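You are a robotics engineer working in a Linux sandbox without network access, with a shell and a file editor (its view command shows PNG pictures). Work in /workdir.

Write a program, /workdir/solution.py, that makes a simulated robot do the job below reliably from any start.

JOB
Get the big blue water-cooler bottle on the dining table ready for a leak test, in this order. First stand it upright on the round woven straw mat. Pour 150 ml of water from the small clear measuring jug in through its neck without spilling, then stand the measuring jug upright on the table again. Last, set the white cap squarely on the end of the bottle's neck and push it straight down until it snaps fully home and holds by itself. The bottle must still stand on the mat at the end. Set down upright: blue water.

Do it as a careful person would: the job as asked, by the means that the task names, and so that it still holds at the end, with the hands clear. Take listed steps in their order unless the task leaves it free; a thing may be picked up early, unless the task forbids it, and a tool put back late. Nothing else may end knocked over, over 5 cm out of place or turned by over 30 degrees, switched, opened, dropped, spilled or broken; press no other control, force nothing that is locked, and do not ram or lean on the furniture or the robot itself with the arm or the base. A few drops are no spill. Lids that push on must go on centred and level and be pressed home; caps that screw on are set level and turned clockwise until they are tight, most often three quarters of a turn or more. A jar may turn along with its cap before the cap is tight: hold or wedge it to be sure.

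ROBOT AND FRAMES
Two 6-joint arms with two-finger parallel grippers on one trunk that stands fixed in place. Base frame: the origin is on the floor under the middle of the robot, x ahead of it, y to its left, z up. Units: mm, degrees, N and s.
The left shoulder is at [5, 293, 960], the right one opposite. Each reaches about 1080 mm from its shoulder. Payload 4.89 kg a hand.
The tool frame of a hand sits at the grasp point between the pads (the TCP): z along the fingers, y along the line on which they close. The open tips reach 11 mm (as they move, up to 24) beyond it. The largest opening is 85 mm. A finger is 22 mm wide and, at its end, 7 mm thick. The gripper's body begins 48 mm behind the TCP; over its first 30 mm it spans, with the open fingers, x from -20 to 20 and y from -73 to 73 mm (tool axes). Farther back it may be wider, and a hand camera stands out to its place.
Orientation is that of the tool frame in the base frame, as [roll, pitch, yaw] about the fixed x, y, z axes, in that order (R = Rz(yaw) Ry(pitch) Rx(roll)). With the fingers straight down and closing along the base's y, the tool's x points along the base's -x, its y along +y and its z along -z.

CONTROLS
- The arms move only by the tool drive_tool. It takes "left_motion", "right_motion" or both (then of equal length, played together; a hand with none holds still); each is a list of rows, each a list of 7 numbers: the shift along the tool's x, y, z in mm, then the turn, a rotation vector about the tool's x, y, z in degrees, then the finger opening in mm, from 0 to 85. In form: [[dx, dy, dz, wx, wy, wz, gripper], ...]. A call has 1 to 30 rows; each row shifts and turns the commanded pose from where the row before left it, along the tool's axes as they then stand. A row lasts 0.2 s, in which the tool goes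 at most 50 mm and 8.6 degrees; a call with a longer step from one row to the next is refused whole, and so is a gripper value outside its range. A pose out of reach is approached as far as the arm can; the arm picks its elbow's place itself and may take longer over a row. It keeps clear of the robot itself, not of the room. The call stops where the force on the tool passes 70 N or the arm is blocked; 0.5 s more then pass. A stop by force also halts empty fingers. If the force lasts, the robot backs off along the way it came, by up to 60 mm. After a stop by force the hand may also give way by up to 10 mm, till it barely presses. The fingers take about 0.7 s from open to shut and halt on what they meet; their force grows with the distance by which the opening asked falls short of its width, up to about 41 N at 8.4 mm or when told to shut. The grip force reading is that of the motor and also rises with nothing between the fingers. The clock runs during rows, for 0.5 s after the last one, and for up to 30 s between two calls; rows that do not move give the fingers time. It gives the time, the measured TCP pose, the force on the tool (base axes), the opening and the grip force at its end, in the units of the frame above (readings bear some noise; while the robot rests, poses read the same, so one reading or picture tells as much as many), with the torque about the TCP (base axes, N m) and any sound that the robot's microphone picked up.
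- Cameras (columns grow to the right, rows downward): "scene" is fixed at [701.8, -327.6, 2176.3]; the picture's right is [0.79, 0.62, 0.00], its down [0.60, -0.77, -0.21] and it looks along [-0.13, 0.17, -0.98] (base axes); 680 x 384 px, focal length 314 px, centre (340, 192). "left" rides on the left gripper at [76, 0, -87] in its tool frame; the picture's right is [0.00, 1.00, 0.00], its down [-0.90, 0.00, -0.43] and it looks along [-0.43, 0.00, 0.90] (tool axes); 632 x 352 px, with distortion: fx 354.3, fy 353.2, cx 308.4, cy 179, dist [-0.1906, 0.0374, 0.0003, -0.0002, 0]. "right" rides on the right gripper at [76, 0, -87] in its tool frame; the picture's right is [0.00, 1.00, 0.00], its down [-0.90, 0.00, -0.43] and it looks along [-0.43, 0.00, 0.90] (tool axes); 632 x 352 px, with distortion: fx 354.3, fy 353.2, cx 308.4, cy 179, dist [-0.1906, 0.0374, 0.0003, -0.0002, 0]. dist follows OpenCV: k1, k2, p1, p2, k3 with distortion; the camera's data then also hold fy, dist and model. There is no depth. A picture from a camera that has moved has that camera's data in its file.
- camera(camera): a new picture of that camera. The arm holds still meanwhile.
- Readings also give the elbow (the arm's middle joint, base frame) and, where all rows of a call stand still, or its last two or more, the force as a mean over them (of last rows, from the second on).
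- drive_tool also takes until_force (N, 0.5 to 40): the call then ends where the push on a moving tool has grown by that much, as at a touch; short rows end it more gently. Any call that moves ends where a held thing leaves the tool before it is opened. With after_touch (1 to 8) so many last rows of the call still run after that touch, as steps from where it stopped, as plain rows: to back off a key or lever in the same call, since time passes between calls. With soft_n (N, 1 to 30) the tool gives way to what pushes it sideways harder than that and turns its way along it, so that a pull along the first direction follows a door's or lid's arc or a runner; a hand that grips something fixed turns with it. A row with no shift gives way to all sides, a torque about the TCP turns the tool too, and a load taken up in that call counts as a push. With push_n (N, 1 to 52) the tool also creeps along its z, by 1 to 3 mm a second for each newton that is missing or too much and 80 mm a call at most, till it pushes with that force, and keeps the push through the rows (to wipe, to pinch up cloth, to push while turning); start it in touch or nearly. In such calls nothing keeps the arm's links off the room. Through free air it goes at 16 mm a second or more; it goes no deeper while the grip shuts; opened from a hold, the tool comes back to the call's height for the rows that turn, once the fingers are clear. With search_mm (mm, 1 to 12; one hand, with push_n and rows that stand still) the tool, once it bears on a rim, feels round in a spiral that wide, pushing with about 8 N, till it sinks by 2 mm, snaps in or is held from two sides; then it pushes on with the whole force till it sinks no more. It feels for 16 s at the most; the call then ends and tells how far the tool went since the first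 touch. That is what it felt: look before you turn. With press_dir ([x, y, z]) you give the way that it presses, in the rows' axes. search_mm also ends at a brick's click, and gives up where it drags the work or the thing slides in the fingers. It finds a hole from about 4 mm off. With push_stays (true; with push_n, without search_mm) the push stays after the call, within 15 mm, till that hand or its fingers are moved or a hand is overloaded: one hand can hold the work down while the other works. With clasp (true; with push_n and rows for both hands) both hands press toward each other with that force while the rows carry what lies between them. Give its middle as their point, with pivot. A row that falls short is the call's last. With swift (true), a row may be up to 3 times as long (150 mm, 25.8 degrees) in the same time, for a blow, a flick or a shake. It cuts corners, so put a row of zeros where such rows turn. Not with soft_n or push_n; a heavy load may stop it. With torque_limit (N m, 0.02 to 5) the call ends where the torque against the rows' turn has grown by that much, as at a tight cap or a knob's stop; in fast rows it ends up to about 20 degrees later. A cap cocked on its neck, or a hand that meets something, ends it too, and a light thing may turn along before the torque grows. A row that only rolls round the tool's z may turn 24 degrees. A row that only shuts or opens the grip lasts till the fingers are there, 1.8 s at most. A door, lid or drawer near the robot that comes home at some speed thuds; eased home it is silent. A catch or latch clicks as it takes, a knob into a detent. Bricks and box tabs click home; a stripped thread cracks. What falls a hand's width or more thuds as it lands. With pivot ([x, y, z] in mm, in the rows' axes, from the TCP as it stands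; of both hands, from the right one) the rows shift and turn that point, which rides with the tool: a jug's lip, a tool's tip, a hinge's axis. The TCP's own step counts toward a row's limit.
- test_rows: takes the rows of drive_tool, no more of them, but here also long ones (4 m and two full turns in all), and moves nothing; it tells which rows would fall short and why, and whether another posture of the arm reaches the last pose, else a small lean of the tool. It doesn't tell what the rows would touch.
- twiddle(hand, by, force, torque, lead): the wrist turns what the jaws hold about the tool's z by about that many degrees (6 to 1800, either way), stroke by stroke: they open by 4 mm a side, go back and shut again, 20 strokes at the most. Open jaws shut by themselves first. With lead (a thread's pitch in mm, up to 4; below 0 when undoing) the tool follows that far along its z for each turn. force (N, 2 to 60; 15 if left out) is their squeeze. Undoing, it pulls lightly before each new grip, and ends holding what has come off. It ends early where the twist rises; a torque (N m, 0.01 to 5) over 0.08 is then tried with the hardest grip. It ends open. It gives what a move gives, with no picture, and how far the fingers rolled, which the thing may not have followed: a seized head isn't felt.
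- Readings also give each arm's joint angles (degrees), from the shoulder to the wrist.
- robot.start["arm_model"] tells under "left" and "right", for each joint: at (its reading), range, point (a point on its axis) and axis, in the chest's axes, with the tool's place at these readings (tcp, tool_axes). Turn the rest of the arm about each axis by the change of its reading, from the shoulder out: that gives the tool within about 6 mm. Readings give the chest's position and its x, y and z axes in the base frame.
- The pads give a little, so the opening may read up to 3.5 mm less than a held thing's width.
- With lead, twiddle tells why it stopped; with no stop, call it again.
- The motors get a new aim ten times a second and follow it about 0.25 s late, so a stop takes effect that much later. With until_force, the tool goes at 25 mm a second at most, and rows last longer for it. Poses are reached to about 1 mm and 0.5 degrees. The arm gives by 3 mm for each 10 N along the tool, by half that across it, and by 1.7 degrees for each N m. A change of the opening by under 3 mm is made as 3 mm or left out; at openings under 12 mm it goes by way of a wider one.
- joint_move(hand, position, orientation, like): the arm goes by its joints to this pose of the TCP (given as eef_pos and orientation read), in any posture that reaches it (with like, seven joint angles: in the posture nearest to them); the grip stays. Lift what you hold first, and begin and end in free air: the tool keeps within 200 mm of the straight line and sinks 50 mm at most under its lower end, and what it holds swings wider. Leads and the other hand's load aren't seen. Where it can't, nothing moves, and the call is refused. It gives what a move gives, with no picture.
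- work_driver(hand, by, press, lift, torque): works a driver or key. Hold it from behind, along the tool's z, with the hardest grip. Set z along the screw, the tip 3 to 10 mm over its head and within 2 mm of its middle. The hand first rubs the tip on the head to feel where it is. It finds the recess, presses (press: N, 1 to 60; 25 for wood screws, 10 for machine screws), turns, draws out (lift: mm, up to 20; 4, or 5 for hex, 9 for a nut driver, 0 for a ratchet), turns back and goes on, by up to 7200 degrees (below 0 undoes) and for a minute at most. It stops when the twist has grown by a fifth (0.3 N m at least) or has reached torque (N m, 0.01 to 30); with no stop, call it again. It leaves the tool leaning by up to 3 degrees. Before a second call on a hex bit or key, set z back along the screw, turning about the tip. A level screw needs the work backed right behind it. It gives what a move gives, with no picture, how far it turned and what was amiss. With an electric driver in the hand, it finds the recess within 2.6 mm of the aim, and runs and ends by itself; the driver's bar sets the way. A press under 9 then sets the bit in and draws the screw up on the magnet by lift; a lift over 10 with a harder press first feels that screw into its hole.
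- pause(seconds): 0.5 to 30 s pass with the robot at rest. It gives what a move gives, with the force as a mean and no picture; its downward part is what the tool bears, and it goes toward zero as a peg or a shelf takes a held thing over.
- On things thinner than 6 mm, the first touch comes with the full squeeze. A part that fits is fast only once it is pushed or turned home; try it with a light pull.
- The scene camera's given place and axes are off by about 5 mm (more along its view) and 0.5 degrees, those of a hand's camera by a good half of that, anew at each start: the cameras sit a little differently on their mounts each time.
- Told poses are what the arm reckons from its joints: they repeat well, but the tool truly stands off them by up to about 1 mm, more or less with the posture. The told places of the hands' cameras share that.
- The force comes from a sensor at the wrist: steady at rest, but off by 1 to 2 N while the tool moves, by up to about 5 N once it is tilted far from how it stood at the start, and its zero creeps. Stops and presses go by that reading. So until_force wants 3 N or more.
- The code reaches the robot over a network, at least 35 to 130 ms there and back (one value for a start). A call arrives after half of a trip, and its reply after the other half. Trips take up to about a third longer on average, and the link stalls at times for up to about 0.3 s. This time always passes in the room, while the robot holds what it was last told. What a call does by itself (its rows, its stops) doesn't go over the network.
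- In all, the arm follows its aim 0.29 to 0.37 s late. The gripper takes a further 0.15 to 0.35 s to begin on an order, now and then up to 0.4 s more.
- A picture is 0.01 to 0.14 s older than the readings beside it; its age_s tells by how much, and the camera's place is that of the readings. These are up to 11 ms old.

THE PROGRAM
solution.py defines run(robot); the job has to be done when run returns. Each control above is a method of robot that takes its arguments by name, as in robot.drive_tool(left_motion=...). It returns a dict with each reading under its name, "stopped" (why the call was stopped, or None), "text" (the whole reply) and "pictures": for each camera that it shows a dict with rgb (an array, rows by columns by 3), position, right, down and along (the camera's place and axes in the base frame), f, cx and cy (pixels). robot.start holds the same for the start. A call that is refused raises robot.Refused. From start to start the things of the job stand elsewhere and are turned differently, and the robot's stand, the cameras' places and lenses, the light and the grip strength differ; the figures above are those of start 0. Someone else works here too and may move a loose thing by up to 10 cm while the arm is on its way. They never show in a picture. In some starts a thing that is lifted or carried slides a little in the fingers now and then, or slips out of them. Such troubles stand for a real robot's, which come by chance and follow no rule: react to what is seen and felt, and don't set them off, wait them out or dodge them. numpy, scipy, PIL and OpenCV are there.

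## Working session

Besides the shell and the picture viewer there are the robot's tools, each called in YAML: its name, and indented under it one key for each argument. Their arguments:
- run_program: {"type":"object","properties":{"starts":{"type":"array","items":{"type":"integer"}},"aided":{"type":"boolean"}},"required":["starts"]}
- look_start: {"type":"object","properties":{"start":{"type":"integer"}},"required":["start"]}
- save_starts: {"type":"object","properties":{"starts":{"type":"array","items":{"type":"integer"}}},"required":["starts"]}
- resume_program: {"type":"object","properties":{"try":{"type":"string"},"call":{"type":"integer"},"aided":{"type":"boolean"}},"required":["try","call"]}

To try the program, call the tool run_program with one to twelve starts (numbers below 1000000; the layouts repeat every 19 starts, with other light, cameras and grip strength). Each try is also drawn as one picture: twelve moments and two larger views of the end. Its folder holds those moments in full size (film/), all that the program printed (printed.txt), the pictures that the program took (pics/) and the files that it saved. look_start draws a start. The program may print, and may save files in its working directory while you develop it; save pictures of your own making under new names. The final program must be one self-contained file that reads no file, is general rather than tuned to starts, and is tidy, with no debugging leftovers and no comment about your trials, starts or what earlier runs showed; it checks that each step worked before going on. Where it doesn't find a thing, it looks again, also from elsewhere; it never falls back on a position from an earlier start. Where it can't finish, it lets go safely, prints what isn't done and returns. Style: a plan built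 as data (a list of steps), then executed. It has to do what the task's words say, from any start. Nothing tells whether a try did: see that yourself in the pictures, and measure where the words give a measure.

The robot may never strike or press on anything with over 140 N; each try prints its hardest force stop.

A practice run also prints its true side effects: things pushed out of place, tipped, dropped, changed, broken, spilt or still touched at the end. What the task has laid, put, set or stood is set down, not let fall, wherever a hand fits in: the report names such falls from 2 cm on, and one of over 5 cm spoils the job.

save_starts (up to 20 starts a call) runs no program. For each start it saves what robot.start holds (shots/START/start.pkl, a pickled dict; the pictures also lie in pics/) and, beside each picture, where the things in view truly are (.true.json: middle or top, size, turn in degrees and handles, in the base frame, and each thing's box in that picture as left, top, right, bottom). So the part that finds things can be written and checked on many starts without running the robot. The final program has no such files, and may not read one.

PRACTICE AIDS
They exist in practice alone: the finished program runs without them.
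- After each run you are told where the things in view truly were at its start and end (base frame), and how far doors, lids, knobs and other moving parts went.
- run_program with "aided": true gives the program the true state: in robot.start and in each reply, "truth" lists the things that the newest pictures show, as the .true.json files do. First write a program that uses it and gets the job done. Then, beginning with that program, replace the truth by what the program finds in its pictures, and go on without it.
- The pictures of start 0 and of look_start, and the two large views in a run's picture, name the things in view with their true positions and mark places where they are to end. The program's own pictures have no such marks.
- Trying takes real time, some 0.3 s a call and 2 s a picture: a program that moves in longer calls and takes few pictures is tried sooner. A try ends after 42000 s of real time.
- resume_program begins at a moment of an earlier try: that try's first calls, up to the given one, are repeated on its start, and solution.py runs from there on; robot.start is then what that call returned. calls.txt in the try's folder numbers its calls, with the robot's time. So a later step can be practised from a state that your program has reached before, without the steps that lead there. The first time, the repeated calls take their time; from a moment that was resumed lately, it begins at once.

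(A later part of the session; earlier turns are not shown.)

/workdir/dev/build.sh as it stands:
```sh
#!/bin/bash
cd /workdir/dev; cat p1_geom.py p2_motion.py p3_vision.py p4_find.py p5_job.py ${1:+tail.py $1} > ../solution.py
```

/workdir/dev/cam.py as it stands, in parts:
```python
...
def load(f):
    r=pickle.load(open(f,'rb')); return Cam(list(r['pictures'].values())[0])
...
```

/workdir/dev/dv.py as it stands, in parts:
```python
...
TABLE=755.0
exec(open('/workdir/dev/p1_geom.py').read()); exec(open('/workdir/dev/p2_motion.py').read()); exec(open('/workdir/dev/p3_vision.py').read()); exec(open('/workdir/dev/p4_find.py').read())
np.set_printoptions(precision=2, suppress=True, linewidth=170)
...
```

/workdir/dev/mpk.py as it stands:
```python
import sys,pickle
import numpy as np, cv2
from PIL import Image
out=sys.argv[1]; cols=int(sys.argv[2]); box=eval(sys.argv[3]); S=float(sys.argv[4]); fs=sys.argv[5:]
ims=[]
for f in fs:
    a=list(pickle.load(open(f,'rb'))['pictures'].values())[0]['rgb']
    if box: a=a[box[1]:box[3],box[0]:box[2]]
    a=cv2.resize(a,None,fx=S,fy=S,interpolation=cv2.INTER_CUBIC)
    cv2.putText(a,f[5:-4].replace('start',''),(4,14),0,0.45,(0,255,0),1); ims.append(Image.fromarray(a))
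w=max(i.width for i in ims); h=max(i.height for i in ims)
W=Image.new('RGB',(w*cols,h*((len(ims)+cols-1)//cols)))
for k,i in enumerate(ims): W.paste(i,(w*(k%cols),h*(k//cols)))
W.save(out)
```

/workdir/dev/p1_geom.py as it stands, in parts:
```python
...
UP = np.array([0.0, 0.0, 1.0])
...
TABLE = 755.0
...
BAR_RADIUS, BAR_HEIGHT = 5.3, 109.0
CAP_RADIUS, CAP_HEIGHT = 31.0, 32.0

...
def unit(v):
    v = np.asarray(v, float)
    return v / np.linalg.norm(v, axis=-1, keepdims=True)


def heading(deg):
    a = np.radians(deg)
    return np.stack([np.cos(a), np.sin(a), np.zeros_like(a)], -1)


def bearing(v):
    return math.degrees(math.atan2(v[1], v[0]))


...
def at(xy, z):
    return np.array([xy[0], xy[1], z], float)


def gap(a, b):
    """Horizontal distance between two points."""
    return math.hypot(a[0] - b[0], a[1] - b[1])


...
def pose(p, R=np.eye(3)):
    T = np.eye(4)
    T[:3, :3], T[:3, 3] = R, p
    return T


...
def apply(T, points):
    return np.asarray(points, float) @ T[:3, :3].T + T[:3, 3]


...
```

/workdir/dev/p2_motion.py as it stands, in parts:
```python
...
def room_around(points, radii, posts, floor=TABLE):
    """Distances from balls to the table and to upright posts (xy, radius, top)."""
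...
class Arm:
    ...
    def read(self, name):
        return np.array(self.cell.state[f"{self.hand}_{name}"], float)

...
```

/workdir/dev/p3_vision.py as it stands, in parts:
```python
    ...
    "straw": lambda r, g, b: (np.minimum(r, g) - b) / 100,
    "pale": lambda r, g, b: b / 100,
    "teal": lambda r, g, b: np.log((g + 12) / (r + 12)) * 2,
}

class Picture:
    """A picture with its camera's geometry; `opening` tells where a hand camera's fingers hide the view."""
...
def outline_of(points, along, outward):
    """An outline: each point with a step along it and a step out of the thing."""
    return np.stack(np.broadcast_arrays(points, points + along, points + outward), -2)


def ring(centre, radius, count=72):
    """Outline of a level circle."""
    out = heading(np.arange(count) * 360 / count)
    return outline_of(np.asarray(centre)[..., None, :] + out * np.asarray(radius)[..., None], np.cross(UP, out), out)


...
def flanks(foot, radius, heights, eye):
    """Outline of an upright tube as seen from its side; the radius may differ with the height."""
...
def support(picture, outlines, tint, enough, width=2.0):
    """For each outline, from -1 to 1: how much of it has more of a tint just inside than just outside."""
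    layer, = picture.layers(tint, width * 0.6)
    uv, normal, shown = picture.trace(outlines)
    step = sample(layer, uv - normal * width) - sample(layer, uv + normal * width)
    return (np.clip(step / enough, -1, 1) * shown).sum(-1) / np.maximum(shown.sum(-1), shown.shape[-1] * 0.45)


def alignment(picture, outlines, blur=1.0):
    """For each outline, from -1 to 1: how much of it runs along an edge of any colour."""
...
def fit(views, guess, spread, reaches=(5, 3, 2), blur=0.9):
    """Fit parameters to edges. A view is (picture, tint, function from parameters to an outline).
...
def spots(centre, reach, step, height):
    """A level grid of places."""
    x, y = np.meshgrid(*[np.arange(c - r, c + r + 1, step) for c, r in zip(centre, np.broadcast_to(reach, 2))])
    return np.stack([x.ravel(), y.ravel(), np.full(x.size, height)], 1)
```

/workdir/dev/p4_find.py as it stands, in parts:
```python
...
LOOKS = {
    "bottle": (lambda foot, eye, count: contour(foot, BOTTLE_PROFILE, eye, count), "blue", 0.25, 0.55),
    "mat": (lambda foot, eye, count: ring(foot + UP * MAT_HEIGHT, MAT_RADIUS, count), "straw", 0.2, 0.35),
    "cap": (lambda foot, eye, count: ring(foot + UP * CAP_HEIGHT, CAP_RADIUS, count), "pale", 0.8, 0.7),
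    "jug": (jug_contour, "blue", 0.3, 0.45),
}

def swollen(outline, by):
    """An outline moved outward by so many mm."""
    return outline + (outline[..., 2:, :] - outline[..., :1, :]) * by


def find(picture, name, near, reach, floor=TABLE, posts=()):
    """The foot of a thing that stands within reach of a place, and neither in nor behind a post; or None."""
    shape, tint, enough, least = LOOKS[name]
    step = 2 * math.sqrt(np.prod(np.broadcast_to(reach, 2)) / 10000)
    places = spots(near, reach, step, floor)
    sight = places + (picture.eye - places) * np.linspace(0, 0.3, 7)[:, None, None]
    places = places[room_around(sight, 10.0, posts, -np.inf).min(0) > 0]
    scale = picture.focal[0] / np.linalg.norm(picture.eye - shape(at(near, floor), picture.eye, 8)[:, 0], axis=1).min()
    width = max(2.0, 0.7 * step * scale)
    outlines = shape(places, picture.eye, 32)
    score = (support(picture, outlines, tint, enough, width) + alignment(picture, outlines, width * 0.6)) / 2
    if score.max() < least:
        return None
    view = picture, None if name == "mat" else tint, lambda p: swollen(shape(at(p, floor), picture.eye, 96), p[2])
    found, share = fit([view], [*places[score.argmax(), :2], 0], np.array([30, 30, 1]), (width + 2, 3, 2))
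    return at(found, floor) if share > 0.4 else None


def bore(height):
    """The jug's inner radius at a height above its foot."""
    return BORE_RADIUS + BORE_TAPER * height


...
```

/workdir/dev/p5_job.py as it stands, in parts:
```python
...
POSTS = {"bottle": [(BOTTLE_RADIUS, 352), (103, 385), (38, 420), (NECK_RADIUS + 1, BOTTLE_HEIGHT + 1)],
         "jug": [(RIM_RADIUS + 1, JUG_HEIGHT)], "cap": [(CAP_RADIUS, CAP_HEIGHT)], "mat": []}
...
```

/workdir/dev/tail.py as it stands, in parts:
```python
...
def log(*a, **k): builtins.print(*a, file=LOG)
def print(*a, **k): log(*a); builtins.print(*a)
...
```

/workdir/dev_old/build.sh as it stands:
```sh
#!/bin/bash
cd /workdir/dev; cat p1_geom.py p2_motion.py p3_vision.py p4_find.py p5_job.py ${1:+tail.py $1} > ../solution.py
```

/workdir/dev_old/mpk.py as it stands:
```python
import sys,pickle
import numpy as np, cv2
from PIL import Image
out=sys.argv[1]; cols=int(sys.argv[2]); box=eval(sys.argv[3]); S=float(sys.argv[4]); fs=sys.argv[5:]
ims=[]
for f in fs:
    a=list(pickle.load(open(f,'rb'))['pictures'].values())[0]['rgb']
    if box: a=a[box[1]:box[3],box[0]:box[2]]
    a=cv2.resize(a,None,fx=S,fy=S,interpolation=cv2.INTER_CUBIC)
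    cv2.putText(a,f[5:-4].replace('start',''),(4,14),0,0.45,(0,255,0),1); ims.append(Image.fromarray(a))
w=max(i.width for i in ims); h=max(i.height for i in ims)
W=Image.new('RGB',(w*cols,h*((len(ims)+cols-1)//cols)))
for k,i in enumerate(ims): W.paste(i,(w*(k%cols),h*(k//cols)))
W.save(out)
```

```bash
cd /workdir/dev; python3 - <<'EOF'
import re
def sub(f, a, b, n=1):
    s = open(f).read()
    assert s.count(a) >= 1, (f, a)
    assert n != 1 or s.count(a) == 1, (f, a, s.count(a))
    open(f, 'w').write(s.replace(a, b))
sub('p1_geom.py', "CAP_RADIUS, CAP_HEIGHT = 31.0, 32.0", "CAP_RADIUS, CAP_BORE, CAP_HEIGHT = 31.0, 27.5, 32.0")
sub('p3_vision.py', '''    "pale": lambda r, g, b: b / 100,
''', '''    "pale": lambda r, g, b: b / 100,
    "shade": lambda r, g, b: -np.log(b + 12),
''')
sub('p4_find.py', '''    "jug": (jug_contour, "blue", 0.3, 0.45),
''', '''    "hollow": (lambda foot, eye, count: ring(foot + UP * CAP_HEIGHT, CAP_BORE, count), "shade", 0.12, 0.7),
    "jug": (jug_contour, "blue", 0.3, 0.45),
''')
EOF
mkdir -p /workdir/ana; ls /workdir; ls /workdir/shots | wc -l; ls /workdir/runs/04[012]*/ | head -40; grep -l . /workdir/runs/037_start13[56]/v*scene* /workdir/runs/028_start116/v*scene*
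```

```text
ana
dev
dev_old
pics
runs
shots
solution.py
start0
19
/workdir/runs/040_start138/:
calls.txt
film
film.png
log.txt
pics
printed.txt
solution.py
v01_scene_far.pkl
v02_scene_far.pkl
v03_scene_far.pkl
v04_left_far.pkl
v05_right_far.pkl
v06_left_far.pkl

/workdir/runs/041_start126/:
calls.txt
film
film.png
log.txt
pics
printed.txt
solution.py
v01_scene_far.pkl
v02_scene_far.pkl
v03_scene_far.pkl
v04_left_far.pkl
v05_right_far.pkl
v06_left_far.pkl

/workdir/runs/042_start29/:
calls.txt
film
film.png
log.txt
pics
printed.txt
solution.py
v01_scene_far.pkl
v02_scene_far.pkl
/workdir/runs/037_start135/v01_scene_find_things.pkl
/workdir/runs/037_start135/v25_scene_take_cap.pkl
/workdir/runs/037_start135/v26_scene_take_cap.pkl
/workdir/runs/037_start136/v01_scene_find_things.pkl
/workdir/runs/037_start136/v07_scene_make_room.pkl
/workdir/runs/028_start116/v01_scene_find_things.pkl
/workdir/runs/028_start116/v25_scene_take_cap.pkl
/workdir/runs/028_start116/v26_scene_take_cap.pkl
/workdir/runs/028_start116/v32_scene_take_cap.pkl
/workdir/runs/028_start116/v33_scene_take_cap.pkl
/workdir/runs/028_start116/v39_scene_take_cap.pkl
/workdir/runs/028_start116/v40_scene_take_cap.pkl
/workdir/runs/028_start116/v46_scene_take_cap.pkl
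/workdir/runs/028_start116/v47_scene_take_cap.pkl
/workdir/runs/028_start116/v53_scene_take_cap.pkl
/workdir/runs/028_start116/v54_scene_take_cap.pkl
```

```bash
cd /workdir/dev; python3 - <<'EOF'
def sub(f, a, b, n=1):
    s = open(f).read()
    assert s.count(a) == 1, (f, a, s.count(a))
    open(f, 'w').write(s.replace(a, b))
s = open('p4_find.py').read()
a = s.index('def find(picture, name'); b = s.index('def bore(height)')
new = '''def likeness(picture, outlines, tint, enough, width):
    return (support(picture, outlines, tint, enough, width) + alignment(picture, outlines, width * 0.6)) / 2


def open_spots(picture, near, reach, floor, posts):
    """Places within reach of a place that are neither in nor behind a post, and their spacing."""
    step = 2 * math.sqrt(np.prod(np.broadcast_to(reach, 2)) / 10000)
    places = spots(near, reach, step, floor)
    sight = places + (picture.eye - places) * np.linspace(0, 0.3, 7)[:, None, None]
    return places[room_around(sight, 10.0, posts, -np.inf).min(0) > 0], step


def match(picture, name, near, reach, floor, posts):
    """The best score for a standing thing near a place, and its foot; zero and None if it is not seen."""
    shape, tint, enough, least = LOOKS[name]
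    places, step = open_spots(picture, near, reach, floor, posts)
    scale = picture.focal[0] / np.linalg.norm(picture.eye - shape(at(near, floor), picture.eye, 8)[:, 0], axis=1).min()
    width = max(2.0, 0.7 * step * scale)
    score = likeness(picture, shape(places, picture.eye, 32), tint, enough, width)
    if score.max() < least:
        return 0.0, None
    view = picture, None if name == "mat" else tint, lambda p: swollen(shape(at(p, floor), picture.eye, 96), p[2])
    found, share = fit([view], [*places[score.argmax(), :2], 0], np.array([30, 30, 1]), (width + 2, 3, 2))
    return (score.max(), at(found, floor)) if share > 0.4 else (0.0, None)


def cap_frame(foot, axis, ahead):
    """The frame of a cap that rests on this spot: at its open end, z along its axis, and x as near `ahead` as can be."""
    middle = foot + UP * (CAP_HEIGHT / 2 if abs(axis[2]) > 0.5 else CAP_RADIUS)
    y = unit(np.cross(axis, ahead))
    return pose(middle - axis * CAP_HEIGHT / 2, np.column_stack([np.cross(y, axis), y, axis]))


def lying_outline(foot, yaw, eye, count):
    """Outline of the cap on its side, with its axis along this heading: an arc of each end, and two flanks."""
    middle, axis = (foot + UP * CAP_RADIUS)[..., None, :], heading(yaw)[..., None, :]
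    beyond = ((eye - middle) * axis).sum(-1, keepdims=True)
    toward = eye - middle - beyond * axis
    limit = np.arccos(CAP_RADIUS / np.linalg.norm(toward, axis=-1, keepdims=True))
    share, parts = np.linspace(-0.85, 0.85, count // 4)[:, None], []
    for end in (-1, 1):
        arc = np.where(beyond * end > CAP_HEIGHT / 2, np.pi + share * (np.pi - limit), share * limit)
        rim, flank = (unit(toward) * np.cos(a) + np.cross(axis, unit(toward)) * np.sin(a) for a in (arc, end * limit))
        parts += [outline_of(middle + rim * CAP_RADIUS + axis * end * CAP_HEIGHT / 2, np.cross(axis, rim), rim + axis * end),
                  outline_of(middle + flank * CAP_RADIUS + axis * share * CAP_HEIGHT / 2, axis, flank)]
    return np.concatenate(parts, -3)


def match_lying(picture, near, reach, posts):
    """As `match` for the cap on its side, with its axis: an end that shows no hollow is taken for the closed one."""
    _, tint, enough, least = LOOKS["cap"]
    places, _ = open_spots(picture, near, reach, TABLE, posts)
    scale = picture.focal[0] / np.linalg.norm(picture.eye - at(near, TABLE))
    blobs = support(picture, ring(places + UP * CAP_RADIUS, 26.0, 16), tint, enough, 12 * scale)
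    places, yaws = places[np.argsort(blobs)[-300:]], np.arange(0.0, 180.0, 10.0)
    score = likeness(picture, lying_outline(places[:, None], yaws, picture.eye, 32), tint, enough, 2.0)
    if score.max() < least:
        return 0.0, None, None
    i, k = np.unravel_index(score.argmax(), score.shape)
    found, share = fit([(picture, tint, lambda p: lying_outline(at(p, TABLE), p[2], picture.eye, 96))],
                       [*places[i, :2], yaws[k]], 30, (4, 3, 2))
    foot, axis = at(found, TABLE), heading(found[2])
    axis *= np.sign(axis @ (picture.eye - foot))
    mouth = apply(cap_frame(foot, -axis, UP), ring(np.zeros(3), CAP_BORE))
    hollow = support(picture, mouth, *LOOKS["hollow"][1:3]) > 0.55
    if DEBUG: DEBUG.append((round(float(support(picture, mouth, *LOOKS["hollow"][1:3])), 2), round(share, 2)))
    return (score.max(), foot, -axis if hollow else axis) if share > 0.4 else (0.0, None, None)


def find_fallen_cap(picture, near, reach, posts):
    """The spot on which the cap rests in whatever pose, and its axis toward the closed end; or twice None."""
    poses = [match_lying(picture, near, reach, posts)]
    for name, axis, weight in (("cap", UP, 1.0), ("hollow", -UP, 1.25)):
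        score, foot = match(picture, name, near, reach, TABLE, posts)
        poses.append((score * weight, foot, axis))
    return max(poses, key=lambda one: one[0])[1:]


DEBUG = []
'''
open('p4_find.py', 'w').write(s[:a] + new + s[b:])
EOF
./build.sh; cat > /workdir/ana/fall1.py <<'EOF'
import sys, pickle, glob, time, numpy as np
sys.path.insert(0, '/workdir'); import solution as S
np.set_printoptions(precision=1, suppress=True)
for k in S.LOOKS:
    if k in ('cap', 'hollow'): S.LOOKS[k] = S.LOOKS[k][:3] + (0.2,)
def thing(tr, n):
    l = [t for t in (tr or []) if n in t['name']]
    return l[0] if l else None
for f in sys.argv[1:]:
    d = pickle.load(open(f, 'rb')); cam, data = list(d['pictures'].items())[0]
    p = S.Picture(data, opening=None if cam == 'scene' else 85.0)
    t = thing(d['truth'], ' cap')
    far = 'near' not in f
    near = np.array([780., 80, S.TABLE]) if far else np.array(t['centre']) + [12, -9, 0]
    reach = np.array(S.TABLE_REACH) + 80 if far else 125
    posts = []
    for k, n in (('bottle', 'gallon'), ('jug', 'measuring')):
        u = thing(d['truth'], n)
        if u and far: posts += [(np.array(u['centre']), r, S.TABLE + top) for r, top in S.POSTS[k]]
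    t0 = time.process_time(); S.DEBUG[:] = [0]
    out = []
    for name in ('cap', 'hollow'):
        sc, foot = S.match(p, name, near, reach, S.TABLE, posts)
        out.append(f"{name} {sc:.2f} {'-' if foot is None else (round(S.gap(foot, t['centre'])) if t else foot[:2].round())}")
    sc, foot, axis = S.match_lying(p, near, reach, posts)
    out.append(f"lying {sc:.2f} {'-' if foot is None else (round(S.gap(foot, t['centre'])) if t else foot[:2].round())} {'' if axis is None else round(S.bearing(axis))} {S.DEBUG[1:]}")
    print(f[5:-4].replace('start', ''), t and (t['tilt'], t['centre'][:2]), '|', ' | '.join(out), '%.1fs' % (time.process_time() - t0))
EOF
cd /workdir; python3 ana/fall1.py runs/04[0-5]*/v*.pkl runs/037_start135/v2[56]_scene* runs/028_start116/v2[56]_scene*
```

```text
040_138/v01_scene_far None | cap 0.76 [749.   9.] | hollow 0.58 [924. -13.] | lying 0.85 [745.   8.] -160 [(-0.07, np.float64(1.0))] 1.0s
040_138/v02_scene_far None | cap 0.76 [748.   9.] | hollow 0.57 [925. -13.] | lying 0.85 [745.   8.] -160 [(-0.07, np.float64(1.0))] 0.9s
040_138/v03_scene_far None | cap 0.76 [749.   9.] | hollow 0.58 [924. -12.] | lying 0.85 [745.   8.] -160 [(-0.07, np.float64(1.0))] 0.9s
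040_138/v04_left_far None | cap 0.00 - | hollow 0.58 [1144.  696.] | lying 0.78 [756.  23.] -161 [(-0.03, np.float64(0.91))] 0.9s
040_138/v05_right_far None | cap 0.66 [755.  25.] | hollow 0.67 [930. 518.] | lying 0.62 [649. 211.] -57 [(-0.43, np.float64(0.71))] 0.9s
040_138/v06_left_far None | cap 0.72 [760.  20.] | hollow 0.55 [927.  17.] | lying 0.88 [756.  24.] -160 [(-0.18, np.float64(0.95))] 0.9s
041_126/v01_scene_far None | cap 0.92 [722. 264.] | hollow 0.60 [450. 255.] | lying 0.89 [722. 265.] -91 [(-0.78, np.float64(0.81))] 0.9s
041_126/v02_scene_far None | cap 0.92 [722. 264.] | hollow 0.63 [929.  12.] | lying 0.89 [722. 265.] -91 [(-0.76, np.float64(0.81))] 1.0s
041_126/v03_scene_far None | cap 0.92 [722. 264.] | hollow 0.76 [ 296. -446.] | lying 0.90 [722. 264.] -91 [(-0.78, np.float64(0.8))] 0.9s
041_126/v04_left_far None | cap 0.72 [728. 258.] | hollow 0.58 [922.  29.] | lying 0.69 [726. 261.] 131 [(-0.67, np.float64(0.58))] 0.9s
041_126/v05_right_far None | cap 0.78 [730. 251.] | hollow 0.63 [925. 507.] | lying 0.78 [727. 241.] -107 [(-0.85, np.float64(0.83))] 0.9s
041_126/v06_left_far None | cap 0.81 [729. 257.] | hollow 0.63 [461. 254.] | lying 0.68 [725. 254.] -142 [(-0.7, np.float64(0.64))] 0.9s
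042_29/v01_scene_far None | cap 0.44 [1142.  204.] | hollow 0.84 [1026.  380.] | lying 0.46 [899. 828.] -107 [(-0.82, np.float64(0.96))] 1.0s
042_29/v02_scene_far None | cap 0.00 - | hollow 0.84 [1026.  380.] | lying 0.46 [896. 829.] -103 [(-0.83, np.float64(0.69))] 0.9s
042_29/v03_scene_far None | cap 0.54 [ 427. -632.] | hollow 0.84 [1026.  380.] | lying 0.54 [ 422. -634.] -4 [(-0.23, np.float64(0.88))] 0.9s
042_29/v04_left_far None | cap 0.00 - | hollow 0.82 [1037.  377.] | lying 0.44 [907. 247.] -180 [(-0.56, np.float64(0.41))] 0.9s
042_29/v05_right_far None | cap 0.48 [571.  48.] | hollow 0.77 [1040.  388.] | lying 0.48 [646.  45.] -91 [(-0.22, np.float64(0.78))] 0.9s
042_29/v06_left_far None | cap 0.49 [ 916. -675.] | hollow 0.83 [1037.  381.] | lying 0.51 [ 913. -667.] 91 [(-0.11, np.float64(0.68))] 0.9s
043_138/v01_scene_far None | cap 0.76 [748.   9.] | hollow 0.57 [925. -13.] | lying 0.85 [745.   8.] -160 [(-0.07, np.float64(1.0))] 0.9s
043_138/v02_left_near0_90 (90, [757.0, 26.0]) | cap 0.37 3 | hollow 0.49 53 | lying 0.89 2 19 [(-0.38, np.float64(1.0))] 1.0s
043_138/v03_left_near-90_65 (90, [757.0, 26.0]) | cap 0.37 7 | hollow 0.38 142 | lying 0.84 2 20 [(-0.29, np.float64(0.79))] 1.0s
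043_138/v04_left_near0_65 (90, [757.0, 26.0]) | cap 0.00 - | hollow 0.35 137 | lying 0.96 2 -161 [(0.13, np.float64(0.98))] 1.0s
043_138/v05_left_near20_70 (90, [757.0, 26.0]) | cap 0.00 - | hollow 0.42 115 | lying 0.94 2 -161 [(0.07, np.float64(0.99))] 0.9s
044_126/v01_scene_far None | cap 0.92 [722. 264.] | hollow 0.61 [929.  12.] | lying 0.89 [722. 265.] -92 [(-0.76, np.float64(0.81))] 0.9s
044_126/v02_left_near0_90 (180, [732.0, 260.0]) | cap 0.97 3 | hollow 0.93 3 | lying 0.00 -  [(-0.07, np.float64(0.27))] 1.0s
044_126/v03_left_near-90_65 (180, [732.0, 260.0]) | cap 0.98 3 | hollow 0.73 18 | lying 0.00 -  [(-0.43, np.float64(0.38))] 1.0s
044_126/v04_left_near0_65 (180, [732.0, 260.0]) | cap 0.99 3 | hollow 0.98 3 | lying 0.00 -  [(-0.4, np.float64(0.32))] 1.0s
044_126/v05_left_near90_65 (180, [732.0, 260.0]) | cap 0.89 2 | hollow 0.81 2 | lying 0.00 -  [(-0.2, np.float64(0.32))] 1.0s
044_126/v06_left_near20_70 (180, [732.0, 260.0]) | cap 0.99 3 | hollow 0.95 3 | lying 0.00 -  [(-0.32, np.float64(0.31))] 1.0s
045_29/v01_scene_far None | cap 0.00 - | hollow 0.83 [1026.  380.] | lying 0.46 [898. 828.] -106 [(-0.84, np.float64(0.98))] 0.9s
045_29/v02_left_near0_90 (180, [1035.0, 382.0]) | cap 0.55 3 | hollow 0.96 3 | lying 0.41 140 177 [(-0.01, np.float64(0.54))] 1.0s
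045_29/v03_left_near-90_65 (180, [1035.0, 382.0]) | cap 0.47 3 | hollow 0.97 3 | lying 0.00 -  [(0.0, np.float64(0.31))] 0.9s
045_29/v04_left_near0_65 (180, [1035.0, 382.0]) | cap 0.48 2 | hollow 0.97 2 | lying 0.00 -  [(0.03, np.float64(0.34))] 0.9s
045_29/v05_left_near90_65 (180, [1035.0, 382.0]) | cap 0.42 2 | hollow 0.94 2 | lying 0.00 -  [(0.03, np.float64(0.34))] 0.9s
045_29/v06_left_near20_70 (180, [1035.0, 382.0]) | cap 0.46 2 | hollow 0.95 2 | lying 0.58 117 -7 [(-0.01, np.float64(0.67))] 0.9s
037_135/v25_scene_take_cap None | cap 0.00 - | hollow 0.58 [448. 323.] | lying 0.46 [1157.  490.] -101 [(-0.26, np.float64(0.46))] 0.9s
037_135/v26_scene_take_cap None | cap 0.00 - | hollow 0.59 [453. 446.] | lying 0.45 [1157.  490.] -102 [(-0.25, np.float64(0.45))] 0.9s
028_116/v25_scene_take_cap None | cap 0.00 - | hollow 0.58 [948.  68.] | lying 0.44 [1183.  505.] -102 [(-0.23, np.float64(0.44))] 0.9s
028_116/v26_scene_take_cap None | cap 0.00 - | hollow 0.57 [467. 467.] | lying 0.44 [1183.  505.] -101 [(-0.23, np.float64(0.44))] 0.9s
```

```bash
cd /workdir; python3 dev/mpk.py /tmp/m1.png 2 None 1.3 runs/037_start135/v2[56]_scene* runs/028_start116/v2[56]_scene*; tail -n 12 runs/037_start135/log.txt | cut -c1-200; ls runs/037_start135 | tail -n 12
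```

```text
put_jug call 54 t 139.4 wall 663 {'bottle': [1.4, 0.1], 'mat': [2.2, -3.5], 'jug': [-91.7, 327.1]}
About 150 ml have been poured.
check_amount call 58 t 149.7 wall 687 {'bottle': [1.4, 0.1], 'mat': [2.2, -3.5], 'cap': [1.3, 0.4], 'jug': [1.9, -0.6]}
take_cap call 63 t 163.6 wall 718 {'bottle': [1.4, 0.1], 'mat': [2.2, -3.5], 'jug': [1.9, -0.6]}
       166.8 ['heard: thud', 'stopped in row 12 (left hand): the held thing left the tool; the commanded pose is now the measured one']
Could not bring the cap to the neck: the left arm was stopped: stopped in row 12 (left hand): the held thing left the tool; the commanded pose is now the measured one.
Could not take the cap: the cap is out of the left hand's reach.
Could not take the cap: the cap is out of the left hand's reach.
Could not take the cap: the cap is out of the left hand's reach.
Could not take the cap: the cap is out of the left hand's reach.
Could not take the cap: the cap is out of the left hand's reach.
Not done: take the cap; bring the cap to the neck; set the cap on the neck; press the cap home; check the capped bottle.
v16_left_gauge_water.pkl
v17_left_take_jug.pkl
v18_right_bring_jug.pkl
v19_right_bring_jug.pkl
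v20_left_check_amount.pkl
v21_left_check_amount.pkl
v22_left_take_cap.pkl
v23_left_take_cap.pkl
v24_left_take_cap.pkl
v25_scene_take_cap.pkl
v26_scene_take_cap.pkl
v27_left_take_cap.pkl
```

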